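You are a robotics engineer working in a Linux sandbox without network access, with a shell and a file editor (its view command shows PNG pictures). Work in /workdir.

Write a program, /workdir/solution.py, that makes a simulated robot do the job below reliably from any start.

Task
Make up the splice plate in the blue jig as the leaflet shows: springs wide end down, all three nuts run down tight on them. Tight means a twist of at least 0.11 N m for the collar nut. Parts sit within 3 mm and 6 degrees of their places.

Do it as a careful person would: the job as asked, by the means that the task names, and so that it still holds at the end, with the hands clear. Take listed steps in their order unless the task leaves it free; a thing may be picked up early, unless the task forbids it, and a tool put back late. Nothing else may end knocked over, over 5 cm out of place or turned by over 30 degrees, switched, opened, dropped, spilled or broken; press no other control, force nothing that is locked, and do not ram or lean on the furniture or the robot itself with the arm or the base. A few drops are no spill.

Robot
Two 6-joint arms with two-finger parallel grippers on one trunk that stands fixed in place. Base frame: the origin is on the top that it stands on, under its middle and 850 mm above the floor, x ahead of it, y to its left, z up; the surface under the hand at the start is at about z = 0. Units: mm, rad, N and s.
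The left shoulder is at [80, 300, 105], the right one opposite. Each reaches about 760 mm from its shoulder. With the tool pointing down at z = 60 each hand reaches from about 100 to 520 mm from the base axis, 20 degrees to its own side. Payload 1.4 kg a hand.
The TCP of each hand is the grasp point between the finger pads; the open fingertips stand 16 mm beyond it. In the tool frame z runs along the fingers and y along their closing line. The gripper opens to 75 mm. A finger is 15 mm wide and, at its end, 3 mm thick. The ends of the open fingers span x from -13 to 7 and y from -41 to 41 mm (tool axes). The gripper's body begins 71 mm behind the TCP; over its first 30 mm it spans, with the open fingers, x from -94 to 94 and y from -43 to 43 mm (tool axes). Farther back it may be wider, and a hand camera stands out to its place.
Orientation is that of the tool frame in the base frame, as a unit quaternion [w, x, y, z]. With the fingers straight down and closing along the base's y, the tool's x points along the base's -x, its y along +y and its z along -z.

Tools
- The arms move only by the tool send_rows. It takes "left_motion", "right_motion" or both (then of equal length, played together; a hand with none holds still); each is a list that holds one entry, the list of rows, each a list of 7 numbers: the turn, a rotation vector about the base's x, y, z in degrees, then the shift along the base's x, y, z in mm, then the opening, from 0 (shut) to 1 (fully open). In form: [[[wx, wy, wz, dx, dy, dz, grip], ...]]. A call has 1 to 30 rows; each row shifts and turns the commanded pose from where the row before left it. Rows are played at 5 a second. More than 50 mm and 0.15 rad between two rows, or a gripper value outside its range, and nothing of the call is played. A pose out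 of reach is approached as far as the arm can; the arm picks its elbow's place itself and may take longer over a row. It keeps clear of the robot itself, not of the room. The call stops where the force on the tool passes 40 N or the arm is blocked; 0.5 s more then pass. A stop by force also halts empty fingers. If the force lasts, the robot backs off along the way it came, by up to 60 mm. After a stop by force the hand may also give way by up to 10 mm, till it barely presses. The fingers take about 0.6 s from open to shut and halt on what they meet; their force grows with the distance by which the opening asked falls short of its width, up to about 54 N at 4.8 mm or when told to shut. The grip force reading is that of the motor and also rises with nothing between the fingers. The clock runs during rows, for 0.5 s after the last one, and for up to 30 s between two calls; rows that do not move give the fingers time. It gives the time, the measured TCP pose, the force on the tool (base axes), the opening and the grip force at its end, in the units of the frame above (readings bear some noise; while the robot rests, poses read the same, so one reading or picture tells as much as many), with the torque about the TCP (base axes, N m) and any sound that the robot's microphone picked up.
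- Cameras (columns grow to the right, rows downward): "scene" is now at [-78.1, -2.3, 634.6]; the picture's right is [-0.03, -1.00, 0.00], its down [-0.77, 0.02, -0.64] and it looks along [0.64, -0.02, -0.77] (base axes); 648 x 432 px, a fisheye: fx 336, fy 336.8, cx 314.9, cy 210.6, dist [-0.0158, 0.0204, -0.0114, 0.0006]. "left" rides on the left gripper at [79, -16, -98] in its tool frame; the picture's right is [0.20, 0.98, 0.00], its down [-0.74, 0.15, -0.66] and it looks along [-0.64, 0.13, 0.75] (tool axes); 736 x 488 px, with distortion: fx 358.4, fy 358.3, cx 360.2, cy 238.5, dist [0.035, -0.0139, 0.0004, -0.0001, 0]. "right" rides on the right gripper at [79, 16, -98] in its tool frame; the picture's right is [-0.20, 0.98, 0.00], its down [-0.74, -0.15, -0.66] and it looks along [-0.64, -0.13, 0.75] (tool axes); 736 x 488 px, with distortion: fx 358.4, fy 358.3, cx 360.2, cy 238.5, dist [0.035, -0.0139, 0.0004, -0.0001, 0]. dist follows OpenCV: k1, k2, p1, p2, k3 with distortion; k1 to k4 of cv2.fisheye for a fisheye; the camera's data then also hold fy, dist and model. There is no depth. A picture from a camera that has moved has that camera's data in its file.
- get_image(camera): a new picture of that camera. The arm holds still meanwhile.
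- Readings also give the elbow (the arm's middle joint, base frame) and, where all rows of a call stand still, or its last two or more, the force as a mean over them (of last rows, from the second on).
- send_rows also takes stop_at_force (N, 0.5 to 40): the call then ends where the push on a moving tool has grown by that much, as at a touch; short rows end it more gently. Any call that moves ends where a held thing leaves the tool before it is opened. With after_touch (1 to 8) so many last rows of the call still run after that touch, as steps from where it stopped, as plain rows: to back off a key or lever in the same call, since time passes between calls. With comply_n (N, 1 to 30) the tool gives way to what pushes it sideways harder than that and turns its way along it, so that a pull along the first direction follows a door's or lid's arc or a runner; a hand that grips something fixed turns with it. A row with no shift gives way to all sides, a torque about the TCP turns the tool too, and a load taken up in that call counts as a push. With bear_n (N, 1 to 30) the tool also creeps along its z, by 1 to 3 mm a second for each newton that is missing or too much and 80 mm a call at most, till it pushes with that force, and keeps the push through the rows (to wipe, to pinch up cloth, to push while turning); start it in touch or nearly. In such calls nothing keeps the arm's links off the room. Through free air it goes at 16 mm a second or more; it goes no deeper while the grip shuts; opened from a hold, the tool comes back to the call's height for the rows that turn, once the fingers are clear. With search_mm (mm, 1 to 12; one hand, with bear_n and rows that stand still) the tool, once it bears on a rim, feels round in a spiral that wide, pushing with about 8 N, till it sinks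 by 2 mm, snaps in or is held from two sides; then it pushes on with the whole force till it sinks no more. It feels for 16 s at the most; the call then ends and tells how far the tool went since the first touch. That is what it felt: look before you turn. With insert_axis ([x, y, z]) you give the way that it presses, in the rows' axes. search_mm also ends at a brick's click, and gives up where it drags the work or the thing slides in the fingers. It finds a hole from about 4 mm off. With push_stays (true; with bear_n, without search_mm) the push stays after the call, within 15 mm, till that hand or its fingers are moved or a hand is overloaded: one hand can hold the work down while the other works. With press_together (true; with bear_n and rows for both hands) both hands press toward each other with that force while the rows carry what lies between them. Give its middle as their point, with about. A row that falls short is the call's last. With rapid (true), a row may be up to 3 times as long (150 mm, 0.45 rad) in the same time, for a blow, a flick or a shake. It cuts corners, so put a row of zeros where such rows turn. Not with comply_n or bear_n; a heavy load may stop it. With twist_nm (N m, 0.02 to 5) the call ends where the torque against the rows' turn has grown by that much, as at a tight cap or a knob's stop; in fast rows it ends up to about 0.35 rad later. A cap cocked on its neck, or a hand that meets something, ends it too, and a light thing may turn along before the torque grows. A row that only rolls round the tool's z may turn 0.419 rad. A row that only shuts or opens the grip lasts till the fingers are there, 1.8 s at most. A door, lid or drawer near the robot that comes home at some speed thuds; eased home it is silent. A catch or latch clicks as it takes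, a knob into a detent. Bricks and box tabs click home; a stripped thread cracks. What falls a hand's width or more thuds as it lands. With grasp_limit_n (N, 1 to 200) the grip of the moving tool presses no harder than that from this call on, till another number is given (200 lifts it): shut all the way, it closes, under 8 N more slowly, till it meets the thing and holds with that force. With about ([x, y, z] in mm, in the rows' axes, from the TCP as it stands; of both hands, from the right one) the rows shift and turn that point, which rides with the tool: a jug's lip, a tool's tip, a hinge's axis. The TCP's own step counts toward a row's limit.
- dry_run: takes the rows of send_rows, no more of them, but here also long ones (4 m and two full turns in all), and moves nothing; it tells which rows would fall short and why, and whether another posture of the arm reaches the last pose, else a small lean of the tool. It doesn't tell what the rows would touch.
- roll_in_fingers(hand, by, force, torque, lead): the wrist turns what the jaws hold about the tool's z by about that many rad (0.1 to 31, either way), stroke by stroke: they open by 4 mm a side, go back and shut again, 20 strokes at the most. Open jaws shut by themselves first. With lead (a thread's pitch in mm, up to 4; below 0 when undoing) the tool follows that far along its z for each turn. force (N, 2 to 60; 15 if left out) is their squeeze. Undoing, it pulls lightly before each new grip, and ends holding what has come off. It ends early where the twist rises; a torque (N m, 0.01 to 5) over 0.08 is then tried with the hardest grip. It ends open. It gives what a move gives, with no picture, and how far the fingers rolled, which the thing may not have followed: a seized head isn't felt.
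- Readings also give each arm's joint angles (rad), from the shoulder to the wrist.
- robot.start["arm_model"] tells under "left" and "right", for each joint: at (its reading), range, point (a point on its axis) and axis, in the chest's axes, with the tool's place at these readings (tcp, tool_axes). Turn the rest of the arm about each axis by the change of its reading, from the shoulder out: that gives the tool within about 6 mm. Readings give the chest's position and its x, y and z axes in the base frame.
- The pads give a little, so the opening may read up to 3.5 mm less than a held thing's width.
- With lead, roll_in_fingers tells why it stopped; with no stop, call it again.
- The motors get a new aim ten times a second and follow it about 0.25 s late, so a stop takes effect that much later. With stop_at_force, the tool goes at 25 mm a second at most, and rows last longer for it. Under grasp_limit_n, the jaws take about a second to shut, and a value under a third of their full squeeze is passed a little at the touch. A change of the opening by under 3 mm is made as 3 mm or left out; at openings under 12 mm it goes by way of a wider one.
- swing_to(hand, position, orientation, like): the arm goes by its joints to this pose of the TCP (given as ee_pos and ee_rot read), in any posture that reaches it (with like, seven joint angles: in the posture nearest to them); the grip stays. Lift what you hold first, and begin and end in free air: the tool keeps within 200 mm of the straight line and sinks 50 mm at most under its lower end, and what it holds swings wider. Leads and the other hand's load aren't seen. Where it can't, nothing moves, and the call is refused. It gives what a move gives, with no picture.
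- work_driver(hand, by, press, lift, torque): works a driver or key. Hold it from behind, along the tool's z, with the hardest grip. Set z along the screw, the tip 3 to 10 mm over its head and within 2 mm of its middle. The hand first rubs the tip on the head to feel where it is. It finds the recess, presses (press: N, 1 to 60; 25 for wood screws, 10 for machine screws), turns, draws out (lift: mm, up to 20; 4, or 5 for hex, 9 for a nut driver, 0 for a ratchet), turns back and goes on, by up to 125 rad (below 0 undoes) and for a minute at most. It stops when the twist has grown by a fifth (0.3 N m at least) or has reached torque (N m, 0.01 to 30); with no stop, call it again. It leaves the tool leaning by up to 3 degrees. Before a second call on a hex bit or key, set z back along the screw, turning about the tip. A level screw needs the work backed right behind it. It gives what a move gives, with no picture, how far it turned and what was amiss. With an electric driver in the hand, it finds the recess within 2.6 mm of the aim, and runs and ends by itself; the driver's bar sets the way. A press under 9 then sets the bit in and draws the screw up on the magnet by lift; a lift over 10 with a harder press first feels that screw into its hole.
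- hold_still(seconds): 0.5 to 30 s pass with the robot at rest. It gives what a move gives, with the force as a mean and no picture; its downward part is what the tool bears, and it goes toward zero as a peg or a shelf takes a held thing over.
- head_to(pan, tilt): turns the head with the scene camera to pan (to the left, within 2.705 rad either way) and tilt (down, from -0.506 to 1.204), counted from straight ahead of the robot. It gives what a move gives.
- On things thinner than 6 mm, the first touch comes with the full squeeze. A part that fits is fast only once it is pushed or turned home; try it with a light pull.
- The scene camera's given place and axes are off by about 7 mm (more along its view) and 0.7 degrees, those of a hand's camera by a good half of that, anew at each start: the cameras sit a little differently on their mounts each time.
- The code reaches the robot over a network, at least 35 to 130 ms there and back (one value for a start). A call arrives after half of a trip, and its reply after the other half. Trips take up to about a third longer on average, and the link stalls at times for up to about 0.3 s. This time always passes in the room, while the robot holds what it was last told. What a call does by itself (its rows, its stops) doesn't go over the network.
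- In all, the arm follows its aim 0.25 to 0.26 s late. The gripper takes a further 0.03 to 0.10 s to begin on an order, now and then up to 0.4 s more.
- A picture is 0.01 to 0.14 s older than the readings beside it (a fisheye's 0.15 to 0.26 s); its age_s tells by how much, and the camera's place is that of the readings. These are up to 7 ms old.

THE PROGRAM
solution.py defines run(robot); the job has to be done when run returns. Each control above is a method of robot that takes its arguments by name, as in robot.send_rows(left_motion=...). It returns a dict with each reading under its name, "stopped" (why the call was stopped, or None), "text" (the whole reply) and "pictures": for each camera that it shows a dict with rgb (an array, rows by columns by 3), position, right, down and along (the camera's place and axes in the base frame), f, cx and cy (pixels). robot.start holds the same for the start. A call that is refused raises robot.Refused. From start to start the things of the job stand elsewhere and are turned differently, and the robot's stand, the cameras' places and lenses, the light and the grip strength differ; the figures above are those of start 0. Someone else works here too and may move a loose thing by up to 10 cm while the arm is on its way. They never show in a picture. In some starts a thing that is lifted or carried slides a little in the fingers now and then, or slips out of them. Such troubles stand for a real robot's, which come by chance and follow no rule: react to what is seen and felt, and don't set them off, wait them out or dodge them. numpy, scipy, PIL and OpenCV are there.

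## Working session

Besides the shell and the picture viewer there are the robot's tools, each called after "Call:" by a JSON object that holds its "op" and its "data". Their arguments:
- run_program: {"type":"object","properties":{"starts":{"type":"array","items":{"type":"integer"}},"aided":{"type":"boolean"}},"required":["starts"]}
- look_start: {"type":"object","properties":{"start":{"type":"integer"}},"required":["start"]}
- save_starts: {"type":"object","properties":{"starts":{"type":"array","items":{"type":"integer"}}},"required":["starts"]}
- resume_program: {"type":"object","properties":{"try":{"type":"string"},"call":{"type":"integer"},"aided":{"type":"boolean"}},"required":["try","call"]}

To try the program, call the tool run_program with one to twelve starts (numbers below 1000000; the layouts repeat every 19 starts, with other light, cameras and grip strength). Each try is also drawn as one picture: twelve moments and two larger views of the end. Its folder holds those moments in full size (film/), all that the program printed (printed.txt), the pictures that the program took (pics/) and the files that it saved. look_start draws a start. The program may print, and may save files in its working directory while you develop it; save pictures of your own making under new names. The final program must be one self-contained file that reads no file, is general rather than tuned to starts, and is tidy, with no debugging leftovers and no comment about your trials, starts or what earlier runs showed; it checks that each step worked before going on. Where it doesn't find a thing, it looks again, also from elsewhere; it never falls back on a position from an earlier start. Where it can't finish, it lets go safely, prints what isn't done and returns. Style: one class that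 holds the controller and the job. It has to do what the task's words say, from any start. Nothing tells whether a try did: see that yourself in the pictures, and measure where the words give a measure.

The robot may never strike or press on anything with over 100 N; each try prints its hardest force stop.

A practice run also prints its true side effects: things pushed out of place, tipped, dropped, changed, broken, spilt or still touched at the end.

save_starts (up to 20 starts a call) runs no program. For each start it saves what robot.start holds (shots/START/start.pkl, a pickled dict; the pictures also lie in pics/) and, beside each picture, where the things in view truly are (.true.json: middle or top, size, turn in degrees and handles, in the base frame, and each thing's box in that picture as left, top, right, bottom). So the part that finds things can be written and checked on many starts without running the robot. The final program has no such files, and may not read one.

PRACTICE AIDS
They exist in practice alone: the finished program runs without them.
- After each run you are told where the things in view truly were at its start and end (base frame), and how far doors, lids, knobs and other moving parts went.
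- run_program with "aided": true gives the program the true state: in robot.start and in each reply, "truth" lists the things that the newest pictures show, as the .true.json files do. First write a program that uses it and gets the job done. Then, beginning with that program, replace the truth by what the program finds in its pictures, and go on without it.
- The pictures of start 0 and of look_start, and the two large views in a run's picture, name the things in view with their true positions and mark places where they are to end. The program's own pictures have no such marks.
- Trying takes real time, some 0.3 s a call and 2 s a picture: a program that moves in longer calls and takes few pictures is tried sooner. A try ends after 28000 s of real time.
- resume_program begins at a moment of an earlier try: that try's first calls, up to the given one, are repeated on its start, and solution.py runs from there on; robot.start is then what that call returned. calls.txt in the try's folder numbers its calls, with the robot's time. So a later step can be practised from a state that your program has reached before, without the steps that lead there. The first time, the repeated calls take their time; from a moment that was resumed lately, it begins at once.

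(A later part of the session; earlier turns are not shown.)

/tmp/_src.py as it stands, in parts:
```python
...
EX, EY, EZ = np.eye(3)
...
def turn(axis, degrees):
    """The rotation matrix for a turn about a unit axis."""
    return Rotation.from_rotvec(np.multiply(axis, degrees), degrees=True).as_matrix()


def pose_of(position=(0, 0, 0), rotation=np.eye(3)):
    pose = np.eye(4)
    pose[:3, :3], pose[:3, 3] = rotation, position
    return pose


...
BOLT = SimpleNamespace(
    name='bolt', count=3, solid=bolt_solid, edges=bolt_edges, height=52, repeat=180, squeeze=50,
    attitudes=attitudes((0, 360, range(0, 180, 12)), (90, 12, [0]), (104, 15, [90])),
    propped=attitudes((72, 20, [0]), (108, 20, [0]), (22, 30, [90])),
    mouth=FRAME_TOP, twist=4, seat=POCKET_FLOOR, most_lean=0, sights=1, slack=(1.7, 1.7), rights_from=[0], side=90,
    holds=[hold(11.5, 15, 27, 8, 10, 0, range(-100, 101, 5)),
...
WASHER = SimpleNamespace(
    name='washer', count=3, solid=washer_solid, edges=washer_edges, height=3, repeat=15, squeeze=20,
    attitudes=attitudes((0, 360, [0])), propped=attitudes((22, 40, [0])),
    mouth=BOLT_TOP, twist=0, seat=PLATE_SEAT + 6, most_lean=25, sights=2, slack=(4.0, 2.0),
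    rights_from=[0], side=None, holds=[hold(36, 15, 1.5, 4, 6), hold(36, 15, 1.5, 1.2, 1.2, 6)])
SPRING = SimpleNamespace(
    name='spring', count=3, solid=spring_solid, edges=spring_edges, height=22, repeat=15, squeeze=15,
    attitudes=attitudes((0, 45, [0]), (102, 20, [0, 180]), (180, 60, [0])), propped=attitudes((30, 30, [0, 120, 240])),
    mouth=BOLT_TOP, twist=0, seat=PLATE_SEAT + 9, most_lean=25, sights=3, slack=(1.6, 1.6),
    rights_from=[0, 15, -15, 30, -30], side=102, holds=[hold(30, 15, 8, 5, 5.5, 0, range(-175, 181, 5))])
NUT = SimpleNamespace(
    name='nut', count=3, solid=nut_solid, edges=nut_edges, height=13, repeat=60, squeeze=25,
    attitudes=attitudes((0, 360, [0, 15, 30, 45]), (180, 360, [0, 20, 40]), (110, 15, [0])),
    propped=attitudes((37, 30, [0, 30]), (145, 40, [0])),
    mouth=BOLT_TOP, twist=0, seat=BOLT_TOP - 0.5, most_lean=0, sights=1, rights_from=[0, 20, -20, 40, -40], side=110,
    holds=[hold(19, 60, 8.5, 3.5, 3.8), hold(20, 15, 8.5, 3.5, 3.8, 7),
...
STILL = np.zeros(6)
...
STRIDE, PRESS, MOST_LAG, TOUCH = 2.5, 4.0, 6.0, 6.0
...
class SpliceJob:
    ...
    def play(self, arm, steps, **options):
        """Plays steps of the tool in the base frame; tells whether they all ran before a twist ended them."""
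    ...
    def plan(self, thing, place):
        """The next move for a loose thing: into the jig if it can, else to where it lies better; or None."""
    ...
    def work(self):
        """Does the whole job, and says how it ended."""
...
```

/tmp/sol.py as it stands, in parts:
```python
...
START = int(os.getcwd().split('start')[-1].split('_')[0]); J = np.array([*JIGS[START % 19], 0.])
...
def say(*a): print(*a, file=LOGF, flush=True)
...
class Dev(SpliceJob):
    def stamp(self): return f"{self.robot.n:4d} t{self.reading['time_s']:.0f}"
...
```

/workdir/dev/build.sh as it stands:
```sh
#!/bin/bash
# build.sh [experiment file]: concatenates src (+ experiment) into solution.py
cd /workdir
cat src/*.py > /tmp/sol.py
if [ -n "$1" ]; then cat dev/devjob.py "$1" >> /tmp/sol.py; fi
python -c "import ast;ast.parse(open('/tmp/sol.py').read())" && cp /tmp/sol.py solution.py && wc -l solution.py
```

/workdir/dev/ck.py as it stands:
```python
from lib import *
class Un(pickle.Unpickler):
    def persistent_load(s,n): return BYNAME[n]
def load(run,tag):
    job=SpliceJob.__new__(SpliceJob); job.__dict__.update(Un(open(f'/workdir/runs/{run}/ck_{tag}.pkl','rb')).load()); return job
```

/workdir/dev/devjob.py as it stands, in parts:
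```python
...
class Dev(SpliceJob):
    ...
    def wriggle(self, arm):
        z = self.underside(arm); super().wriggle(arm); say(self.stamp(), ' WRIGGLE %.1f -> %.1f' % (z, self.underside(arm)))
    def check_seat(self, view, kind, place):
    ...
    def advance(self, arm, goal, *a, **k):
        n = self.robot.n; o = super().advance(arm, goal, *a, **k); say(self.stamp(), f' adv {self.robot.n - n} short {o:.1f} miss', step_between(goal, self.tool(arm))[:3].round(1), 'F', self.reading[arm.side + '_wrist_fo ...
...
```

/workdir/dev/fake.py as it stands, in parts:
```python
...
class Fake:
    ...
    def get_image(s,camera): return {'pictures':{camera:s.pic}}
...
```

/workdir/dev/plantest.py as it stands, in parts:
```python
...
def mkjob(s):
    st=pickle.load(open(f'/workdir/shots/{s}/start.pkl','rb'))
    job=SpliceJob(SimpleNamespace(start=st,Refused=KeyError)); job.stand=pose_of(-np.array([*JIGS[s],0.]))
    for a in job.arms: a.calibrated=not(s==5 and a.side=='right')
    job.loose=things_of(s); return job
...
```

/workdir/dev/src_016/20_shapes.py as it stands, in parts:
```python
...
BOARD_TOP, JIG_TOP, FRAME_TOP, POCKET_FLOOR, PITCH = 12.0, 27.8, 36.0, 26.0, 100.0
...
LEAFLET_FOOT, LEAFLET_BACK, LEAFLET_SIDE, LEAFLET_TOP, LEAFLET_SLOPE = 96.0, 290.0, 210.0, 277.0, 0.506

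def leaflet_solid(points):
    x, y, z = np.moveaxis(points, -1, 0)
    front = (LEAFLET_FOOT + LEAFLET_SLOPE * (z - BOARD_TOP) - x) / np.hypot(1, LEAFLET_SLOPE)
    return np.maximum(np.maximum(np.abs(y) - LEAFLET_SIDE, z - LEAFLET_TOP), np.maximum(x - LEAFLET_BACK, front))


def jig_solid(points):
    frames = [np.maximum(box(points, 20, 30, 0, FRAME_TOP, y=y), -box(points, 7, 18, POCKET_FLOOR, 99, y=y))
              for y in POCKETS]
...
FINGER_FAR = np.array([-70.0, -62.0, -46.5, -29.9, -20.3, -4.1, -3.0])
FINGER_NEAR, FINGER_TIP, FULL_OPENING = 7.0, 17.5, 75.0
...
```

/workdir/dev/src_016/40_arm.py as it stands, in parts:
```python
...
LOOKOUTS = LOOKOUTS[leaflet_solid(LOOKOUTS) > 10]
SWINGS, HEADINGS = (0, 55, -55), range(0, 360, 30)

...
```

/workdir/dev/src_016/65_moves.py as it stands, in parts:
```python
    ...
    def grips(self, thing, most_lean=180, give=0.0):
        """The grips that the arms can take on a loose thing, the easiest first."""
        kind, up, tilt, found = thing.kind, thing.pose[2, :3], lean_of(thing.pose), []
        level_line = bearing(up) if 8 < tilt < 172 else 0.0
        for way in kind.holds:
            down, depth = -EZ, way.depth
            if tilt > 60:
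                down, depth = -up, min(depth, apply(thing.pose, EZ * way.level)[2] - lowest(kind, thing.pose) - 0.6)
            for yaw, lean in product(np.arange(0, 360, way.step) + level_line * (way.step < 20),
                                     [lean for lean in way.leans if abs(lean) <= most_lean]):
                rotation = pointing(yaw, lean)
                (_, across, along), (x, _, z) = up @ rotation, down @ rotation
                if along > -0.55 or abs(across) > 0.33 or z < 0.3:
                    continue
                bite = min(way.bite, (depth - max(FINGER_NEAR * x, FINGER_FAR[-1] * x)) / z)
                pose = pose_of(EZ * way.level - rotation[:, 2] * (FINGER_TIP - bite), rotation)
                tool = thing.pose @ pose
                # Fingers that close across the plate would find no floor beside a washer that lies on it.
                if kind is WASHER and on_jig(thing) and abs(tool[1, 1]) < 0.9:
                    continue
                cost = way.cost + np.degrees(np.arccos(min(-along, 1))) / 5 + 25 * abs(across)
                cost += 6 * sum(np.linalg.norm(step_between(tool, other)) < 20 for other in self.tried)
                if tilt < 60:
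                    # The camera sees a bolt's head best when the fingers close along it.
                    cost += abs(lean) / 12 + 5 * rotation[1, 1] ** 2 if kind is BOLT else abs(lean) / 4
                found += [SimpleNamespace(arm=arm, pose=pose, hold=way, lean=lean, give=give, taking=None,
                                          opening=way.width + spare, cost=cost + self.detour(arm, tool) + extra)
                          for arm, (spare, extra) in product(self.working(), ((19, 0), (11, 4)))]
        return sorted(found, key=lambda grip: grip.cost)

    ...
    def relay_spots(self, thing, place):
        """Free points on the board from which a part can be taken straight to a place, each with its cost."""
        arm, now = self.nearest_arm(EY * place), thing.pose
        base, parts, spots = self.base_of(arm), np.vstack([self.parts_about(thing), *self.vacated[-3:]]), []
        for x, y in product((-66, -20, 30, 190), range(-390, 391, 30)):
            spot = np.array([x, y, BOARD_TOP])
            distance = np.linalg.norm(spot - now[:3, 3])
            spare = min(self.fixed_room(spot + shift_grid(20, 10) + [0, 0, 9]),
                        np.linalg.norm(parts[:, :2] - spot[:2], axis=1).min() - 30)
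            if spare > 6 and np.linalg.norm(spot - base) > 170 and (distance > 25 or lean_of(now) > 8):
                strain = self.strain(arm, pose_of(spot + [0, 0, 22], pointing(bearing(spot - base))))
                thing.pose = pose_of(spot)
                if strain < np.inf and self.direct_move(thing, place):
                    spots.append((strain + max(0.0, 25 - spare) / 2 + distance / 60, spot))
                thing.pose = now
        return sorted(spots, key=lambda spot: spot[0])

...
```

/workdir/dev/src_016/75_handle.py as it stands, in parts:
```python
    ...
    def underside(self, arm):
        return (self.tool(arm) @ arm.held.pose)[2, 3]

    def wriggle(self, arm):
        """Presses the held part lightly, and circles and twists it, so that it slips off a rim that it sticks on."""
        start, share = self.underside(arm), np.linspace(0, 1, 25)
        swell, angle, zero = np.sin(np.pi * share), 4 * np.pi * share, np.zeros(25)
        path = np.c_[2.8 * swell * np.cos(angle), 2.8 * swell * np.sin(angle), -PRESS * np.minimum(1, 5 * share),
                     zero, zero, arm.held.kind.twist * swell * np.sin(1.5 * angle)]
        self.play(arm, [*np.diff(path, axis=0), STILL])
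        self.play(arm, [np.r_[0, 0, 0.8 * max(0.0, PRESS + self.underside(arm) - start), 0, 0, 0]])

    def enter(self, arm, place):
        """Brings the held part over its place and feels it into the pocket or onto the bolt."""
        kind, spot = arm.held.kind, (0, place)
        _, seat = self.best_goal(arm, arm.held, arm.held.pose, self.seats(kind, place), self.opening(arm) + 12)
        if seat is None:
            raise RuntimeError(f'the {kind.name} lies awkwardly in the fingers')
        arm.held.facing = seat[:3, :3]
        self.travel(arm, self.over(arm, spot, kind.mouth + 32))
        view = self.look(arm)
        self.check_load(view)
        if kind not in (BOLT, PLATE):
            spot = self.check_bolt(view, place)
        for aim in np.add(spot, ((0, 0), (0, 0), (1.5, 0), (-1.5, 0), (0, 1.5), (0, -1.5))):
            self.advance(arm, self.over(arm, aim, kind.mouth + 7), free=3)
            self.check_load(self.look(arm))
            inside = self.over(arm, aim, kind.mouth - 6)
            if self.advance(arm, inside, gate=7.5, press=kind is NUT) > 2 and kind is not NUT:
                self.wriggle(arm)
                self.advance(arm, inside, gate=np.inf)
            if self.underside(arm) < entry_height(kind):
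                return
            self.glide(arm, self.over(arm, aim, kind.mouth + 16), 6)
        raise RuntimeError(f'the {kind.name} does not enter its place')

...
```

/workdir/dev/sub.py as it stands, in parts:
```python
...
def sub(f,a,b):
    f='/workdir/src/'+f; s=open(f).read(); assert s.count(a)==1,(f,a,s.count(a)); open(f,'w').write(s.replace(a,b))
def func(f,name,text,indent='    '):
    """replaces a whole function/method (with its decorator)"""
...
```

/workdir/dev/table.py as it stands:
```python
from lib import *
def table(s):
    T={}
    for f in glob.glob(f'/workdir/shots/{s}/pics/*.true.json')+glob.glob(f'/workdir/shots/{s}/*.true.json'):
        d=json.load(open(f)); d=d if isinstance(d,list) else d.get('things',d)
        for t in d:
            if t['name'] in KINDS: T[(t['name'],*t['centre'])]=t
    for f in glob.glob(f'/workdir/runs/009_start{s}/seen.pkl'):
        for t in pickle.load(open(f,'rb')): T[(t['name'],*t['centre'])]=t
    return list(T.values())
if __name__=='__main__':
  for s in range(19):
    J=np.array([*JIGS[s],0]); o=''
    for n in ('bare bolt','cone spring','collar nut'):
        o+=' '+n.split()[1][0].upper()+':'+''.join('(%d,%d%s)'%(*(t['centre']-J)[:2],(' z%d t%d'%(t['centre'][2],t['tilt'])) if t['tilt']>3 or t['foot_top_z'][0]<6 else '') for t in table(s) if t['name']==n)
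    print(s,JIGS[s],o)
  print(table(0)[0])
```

```bash
cd /workdir/dev; cat > ed.py <<'EOF'
from sub import *
sub('65_moves.py', """                bite = min(way.bite, (depth - max(FINGER_NEAR * x, FINGER_FAR[-1] * x)) / z)
                pose = pose_of(EZ * way.level - rotation[:, 2] * (FINGER_TIP - bite), rotation)
""", """                rise = max(0.0, way.bite * z + max(FINGER_NEAR * x, FINGER_FAR[-1] * x) - depth)
                pose = pose_of(EZ * way.level - rise * down - rotation[:, 2] * (FINGER_TIP - way.bite), rotation)
""")
func('20_shapes.py', 'leaflet_solid', '''
def leaflet_solid(points):
    """The leaflet: a tent that is open at its sides, a little way into which things may reach."""
    x, y, z = np.moveaxis(points, -1, 0)
    front = (LEAFLET_FOOT + LEAFLET_SLOPE * (z - BOARD_TOP) - x) / np.hypot(1, LEAFLET_SLOPE)
    hollow = np.min([np.abs(y) - LEAFLET_SIDE + 30, -front - 6, LEAFLET_BACK - 65 - x], 0)
    return np.max([np.abs(y) - LEAFLET_SIDE, z - LEAFLET_TOP, x - LEAFLET_BACK, front, hollow], 0)
''', indent='')
func('75_handle.py', 'wriggle', '''
    def wriggle(self, arm, press=PRESS):
        """Presses the held part lightly, and circles and twists it, so that it slips off a rim that it sticks on."""
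        start, share = self.underside(arm), np.linspace(0, 1, 25)
        swell, angle, zero = np.sin(np.pi * share), 4 * np.pi * share, np.zeros(25)
        path = np.c_[2.8 * swell * np.cos(angle), 2.8 * swell * np.sin(angle), -press * np.minimum(1, 5 * share),
                     zero, zero, arm.held.kind.twist * swell * np.sin(1.5 * angle)]
        self.play(arm, [*np.diff(path, axis=0), STILL])
        if press:
            self.play(arm, [np.r_[0, 0, 0.8 * max(0.0, press + self.underside(arm) - start), 0, 0, 0]])
''')
sub('75_handle.py', """            if self.advance(arm, inside, gate=7.5, press=kind is NUT) > 2 and kind is not NUT:
                self.wriggle(arm)
""", """            short = self.advance(arm, inside, gate=7.5, press=kind is NUT)
            if kind is NUT:
                self.wriggle(arm, press=0)
            elif short > 2:
                self.wriggle(arm)
""")
EOF
python ed.py; sed -n '/def enter/,/does not enter/p' ../src/75_handle.py; sed -i 's/def wriggle(self, arm):/def wriggle(self, arm, **k):/; s/super().wriggle(arm);/super().wriggle(arm, **k);/' devjob.py; cat e8.py
```

```text
    def enter(self, arm, place):
        """Brings the held part over its place and feels it into the pocket or onto the bolt."""
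        kind, spot = arm.held.kind, (0, place)
        _, seat = self.best_goal(arm, arm.held, arm.held.pose, self.seats(kind, place), self.opening(arm) + 12)
        if seat is None:
            raise RuntimeError(f'the {kind.name} lies awkwardly in the fingers')
        arm.held.facing = seat[:3, :3]
        self.travel(arm, self.over(arm, spot, kind.mouth + 32))
        view = self.look(arm)
        self.check_load(view)
        if kind not in (BOLT, PLATE):
            spot = self.check_bolt(view, place)
        for aim in np.add(spot, ((0, 0), (0, 0), (1.5, 0), (-1.5, 0), (0, 1.5), (0, -1.5))):
            self.advance(arm, self.over(arm, aim, kind.mouth + 7), free=3)
            self.check_load(self.look(arm))
            inside = self.over(arm, aim, kind.mouth - 6)
            short = self.advance(arm, inside, gate=7.5, press=kind is NUT)
            if kind is NUT:
                self.wriggle(arm, press=0)
            elif short > 2:
                self.wriggle(arm)
                self.advance(arm, inside, gate=np.inf)
            if self.underside(arm) < entry_height(kind):
                return
            self.glide(arm, self.over(arm, aim, kind.mouth + 16), 6)
        raise RuntimeError(f'the {kind.name} does not enter its place')
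_lee = Dev.leeway
def leeway(self, kind, place):
    first = self.touch_ups[kind.name, place] == 0
    if START in (76, 79, 80, 90) and kind in RINGS and first: return 0.01 - kind.slack[1]
    if START in (76, 80) and kind is PLATE and first and self.fitted_at(WASHER, -100.0): return -2.19 if self.fitted_at(PLATE, 0.0) else -1.79
    return _lee(self, kind, place)
Dev.leeway = leeway
def main(R, job):
    job.work(); R.get_image(camera='scene')
```

```bash
cd /workdir/dev; cat > ed.py <<'EOF'
from sub import *
sub('65_moves.py', """        for x, y in product((-66, -20, 30, 190), range(-390, 391, 30)):
            spot = np.array([x, y, BOARD_TOP])
""", """        for spot in RELAY_SPOTS:
""")
sub('40_arm.py', """SWINGS, HEADINGS =""", """RELAY_SPOTS = np.array([(x, y, BOARD_TOP) for x, y in product((-66, -20, 30, 190), range(-390, 391, 30))
                        if x < LEAFLET_FOOT or abs(y) > LEAFLET_SIDE + 70])
SWINGS, HEADINGS =""")
EOF
python ed.py; export OMP_NUM_THREADS=1 OPENBLAS_NUM_THREADS=1; (python plantest.py 0 1 2 3 4 5 6 7 8 9 > /tmp/p1.txt &) ; python plantest.py 10 11 12 13 14 15 16 17 18 > /tmp/p2.txt; sleep 20; cat /tmp/p1.txt /tmp/p2.txt
```

```text
0  | B l0 l0 l0 | P l0 | W l-10 r0 r0 | S l25 r0 r0 | N l0[97 -146] r0>(-20,-180 t0)l0[77 -162] r0>(-20,-180 t0)l0[64 -171] 3s
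1  | B l-50>(190,330 t0)l0 l-35>(190,300 t0)l0 l0 | P l0 | W l-10 r0 r0 | S l0 r0 r-35>(-66,-180 t0)l0 | N l0[97 -146] r0>(-20,-180 t0)l0[77 -162] r0>(-20,-180 t0)l0[64 -171] 9s
2  | B l0 l35>(190,300 t0)l0 l0 | P l0 | W r0 r0 r0 | S l0 r0 r-40>(-66,-390 t0)r0 | N l0[77 -162] r0>(-66,-90 t0)l0[64 -171] 6s
3  | B l0 l0 | P l0 | W l-10 r0 r0 | S l25 r0 r0 | N r0>(-20,-180 t0)l0[97 -146] r0>(-20,-180 t0)l0[77 -162] r0>(-20,-180 t0)l0[64 -171] 4s
4  | B l0 l0 l0 | P l0 | W r-10 r0 r0 | S r-10 r0 r0 | N l0[80 -163] r0>(-66,-180 t0)l0[64 -175] r0[175 -64] 2s
5  | B l30>(30,-180 t0)l0 l50>(30,-180 t0)l0 l0 | P l25 | W l0 l0 l0 | S l0 l0 l0 | N l0[171 -64] l0[162 -77] l20>(-66,-300 t0)l0[146 -97] 3s
6  | B l0 l-35>(190,300 t0)l0 | P l0 | W l0 l-10 r0 | S l10 r-10 r0 | N l0[109 -142] r0>(-20,-180 t0)l0[80 -163] r10>(30,-180 t0)l0[64 -175] 5s
7  | B l0 l0 l45>(-66,30 t0)r0 | P l0 | W r20 r0 r0 | S r20 r0 r0 | N l0[87 -156] r0>(-66,-150 t0)l0[71 -168] r0[168 -71] 6s
8  | B l0 l0 l0 | P l0 | W l-5 r0 r0 | S l20 r0 r0 | N r0>(30,-180 t0)l0[93 -154] r0>(30,-180 t0)l0[72 -171] r10>(30,-180 t0)l0[59 -180] 4s
9  | B l0 l0 l0 | P l0 | W l0 r20 r0 | S l-15 r20 r0 | N l0[109 -134] r0>(-20,-180 t0)l0[87 -156] r-5>(-20,-180 t0)l0[71 -168] 4s
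10  | B l0 l0 l0 | P l0 | W l-10 r0 r0 | S r40>(-20,-180 t0)l0 r0 r0 | N r0>(-20,-180 t0)l0[97 -146] r10>(-20,-180 t0)l0[77 -162] r-10>(-20,-180 t0)l0[64 -171] 8s
11  | B l-70>(-65,326 t90)l-45>(-66,300 t0)l0 l0 l0 | P l0 | W l0 r20 r0 | S l-15 r20 r0 | N r20>(-20,-180 t0)l0[109 -134] r0>(-20,-180 t0)l0[87 -156] r145>(25,-175 t110)r-75>(-23,-177 t40)l0[71 -168] 13s
12  | B l0 l0 l0 | P l0 | W l-5 r0 r0 | S l25 r0 r0 | N r-10>(-20,-180 t0)l0[93 -154] r0>(30,-180 t0)l0[72 -171] r0>(30,-180 t0)l0[59 -180] 4s
13  | B l55>(190,360 t0)l0 l0 | P l0 | W r0 r0 r0 | S r0 r0 r0 | N r-15>(-66,-120 t0)l0[72 -171] r0>(-66,-120 t0)l0[59 -180] r0[171 -72] 5s
14  | B l0 l0 l0 | P l0 | W l0 l0 r0 | S l0 l0 r0 | N l0[126 -126] r0>(-20,-180 t0)l0[93 -154] r0>(-20,-180 t0)l0[72 -171] 3s
15  | B l0 l0 l0 | P l0 | W r-10 r0 r0 | S r-10 r0 r0 | N l0[80 -163] r0>(-66,-180 t0)l0[64 -175] 2s
16  | B l0 l0 l-40>(190,300 t0)l0 | P l0 | W l0 r20 r0 | S l-25 r20 r-35>(-20,-180 t0)l0 | N l0[109 -134] r0>(-20,-180 t0)l0[87 -156] r0>(-20,-180 t0)l0[71 -168] 11s
17  | B l0 l0 | P l0 | W l-10 r0 r0 | S l0 r0 r0 | N r5>(-20,-180 t0)l0[97 -146] r0>(-20,-180 t0)l0[77 -162] r0>(-20,-180 t0)l0[64 -171] 4s
18  | B l-40>(-66,270 t0)l0 l0 l0 | P l0 | W l0 l0 r0 | S l10 l-10 r-40>(-64,-297 t15)l0 | N l0[124 -124] r0>(-66,-210 t0)l0[97 -146] r140>(25,-175 t110)r-75>(-62,-182 t40)l0[77 -162] 12s
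```

```bash
cd /workdir/dev; cat > nearleaf.py <<'EOF'
from plantest import *
for s in map(int,sys.argv[1:]):
    job=mkjob(s); job.loose=[]
    for kind,r in ((BOLT,10),(WASHER,18),(SPRING,16),(NUT,13)):
        o=''
        for name,pts in (('front',[(96-r-g,y) for g in (2,12) for y in (-170,0,170)]),('side',[(x,sg*(210+r+g)) for sg in (-1,1) for g in (-8,2,12,25) for x in (120,155,190,240)])):
            o+=' '+name+' '
            for i,(x,y) in enumerate(pts):
                t=SimpleNamespace(kind=kind,pose=pose_of((x,y,12),turn(EZ,20)),match=1,failures=0); job.loose=[t]
                m=job.plan(t,0.0)
                o+=('-' if m is None else str(int(m.grip.give)) if m.grip.give else 'o')+(' ' if name=='side' and i%4==3 else '')+('| ' if name=='side' and i==15 else '')
        print(s,kind.name.ljust(7),o,flush=True)
EOF
export OMP_NUM_THREADS=1 OPENBLAS_NUM_THREADS=1; (timeout 560 python nearleaf.py 14 0 > /tmp/p1.txt &) ; timeout 560 python nearleaf.py 13 18 > /tmp/p2.txt; cat /tmp/p1.txt /tmp/p2.txt
```

```text
14 bolt     front oooooo side 2oo- ooo4 oooo oooo | 222- ooo- oooo oooo 
14 washer   front oooooo side 277- oo2o oooo oooo | 247- 2442 o22o oooo 
14 spring   front oooooo side o477 o244 oooo oooo | 2447 2444 o222 oooo 
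13 bolt     front oooooo side 2oo- ooo4 oooo oooo | ooo- ooo4 oooo oooo 
13 washer   front oooooo side 227- oo2o oooo oooo | 2477 2o2o oooo oooo 
13 spring   front oooooo side o447 o244 oooo oooo | 2447 o244 oooo oooo 
13 nut      front oooooo side o27- o222 oooo oooo | 247- 2222 oooo oooo 
18 bolt     front oooooo side 2oo- ooo4 oooo oooo | 222- ooo- oooo oooo 
```

```bash
cd /workdir; cat /tmp/p1.txt /tmp/p2.txt; cat > dev/e9.py <<'EOF'
_cb = Dev.check_bolt
def check_bolt(self, view, place):
    o = _cb(self, view, place)
    if START in (95, 97, 100, 103, 108, 109) and view.arm.held.kind is NUT and not self.touch_ups['forced', place]:
        self.touch_ups['forced', place] = 1
        a = np.radians(START * 50 + place * 1.2); o = o + 2.6 * np.array([np.cos(a), np.sin(a)]); say(self.stamp(), ' FORCED', o.round(1))
    return o
Dev.check_bolt = check_bolt
def main(R, job):
    job.work(); R.get_image(camera='scene')
EOF
dev/build.sh dev/e9.py; cd dev; python names.py; OMP_NUM_THREADS=1 timeout 500 python fake.py 2>&1 | tail -5; rm -rf src_017; cp -r ../src src_017
```

```text
14 bolt     front oooooo side 2oo- ooo4 oooo oooo | 222- ooo- oooo oooo 
14 washer   front oooooo side 277- oo2o oooo oooo | 247- 2442 o22o oooo 
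14 spring   front oooooo side o477 o244 oooo oooo | 2447 2444 o222 oooo 
13 bolt     front oooooo side 2oo- ooo4 oooo oooo | ooo- ooo4 oooo oooo 
13 washer   front oooooo side 227- oo2o oooo oooo | 2477 2o2o oooo oooo 
13 spring   front oooooo side o447 o244 oooo oooo | 2447 o244 oooo oooo 
13 nut      front oooooo side o27- o222 oooo oooo | 247- 2222 oooo oooo 
18 bolt     front oooooo side 2oo- ooo4 oooo oooo | 222- ooo- oooo oooo 
2257 solution.py
undefined set()
unused {'_eye', '__init__', '_', '_view'}
self.? set()
attrs never read {None}
detour {'self'}
check_nut {'self'}
long []
washer 0.0 (0, -3) left lean 0 line [0. 1.] [ 0.   0.  60.8] 55 -> the washer has not stayed at its place 16
washer 0.0 (-2, 2) left lean 0 line [0. 1.] [ 0.   0.  60.8] 55 -> the washer has not stayed at its place 16
washer -100.0 (2, 2) left lean 0 line [-0.26  0.97] [   0.  -100.    60.8] 55 -> the washer has not stayed at its place 16
washer -100.0 (0, -3) left lean 0 line [-0.26  0.97] [   0.  -100.    60.8] 55 -> the washer has not stayed at its place 16
washer -100.0 (-2, 2) left lean 0 line [-0.26  0.97] [   0.  -100.    60.8] 55 -> the washer has not stayed at its place 16
```

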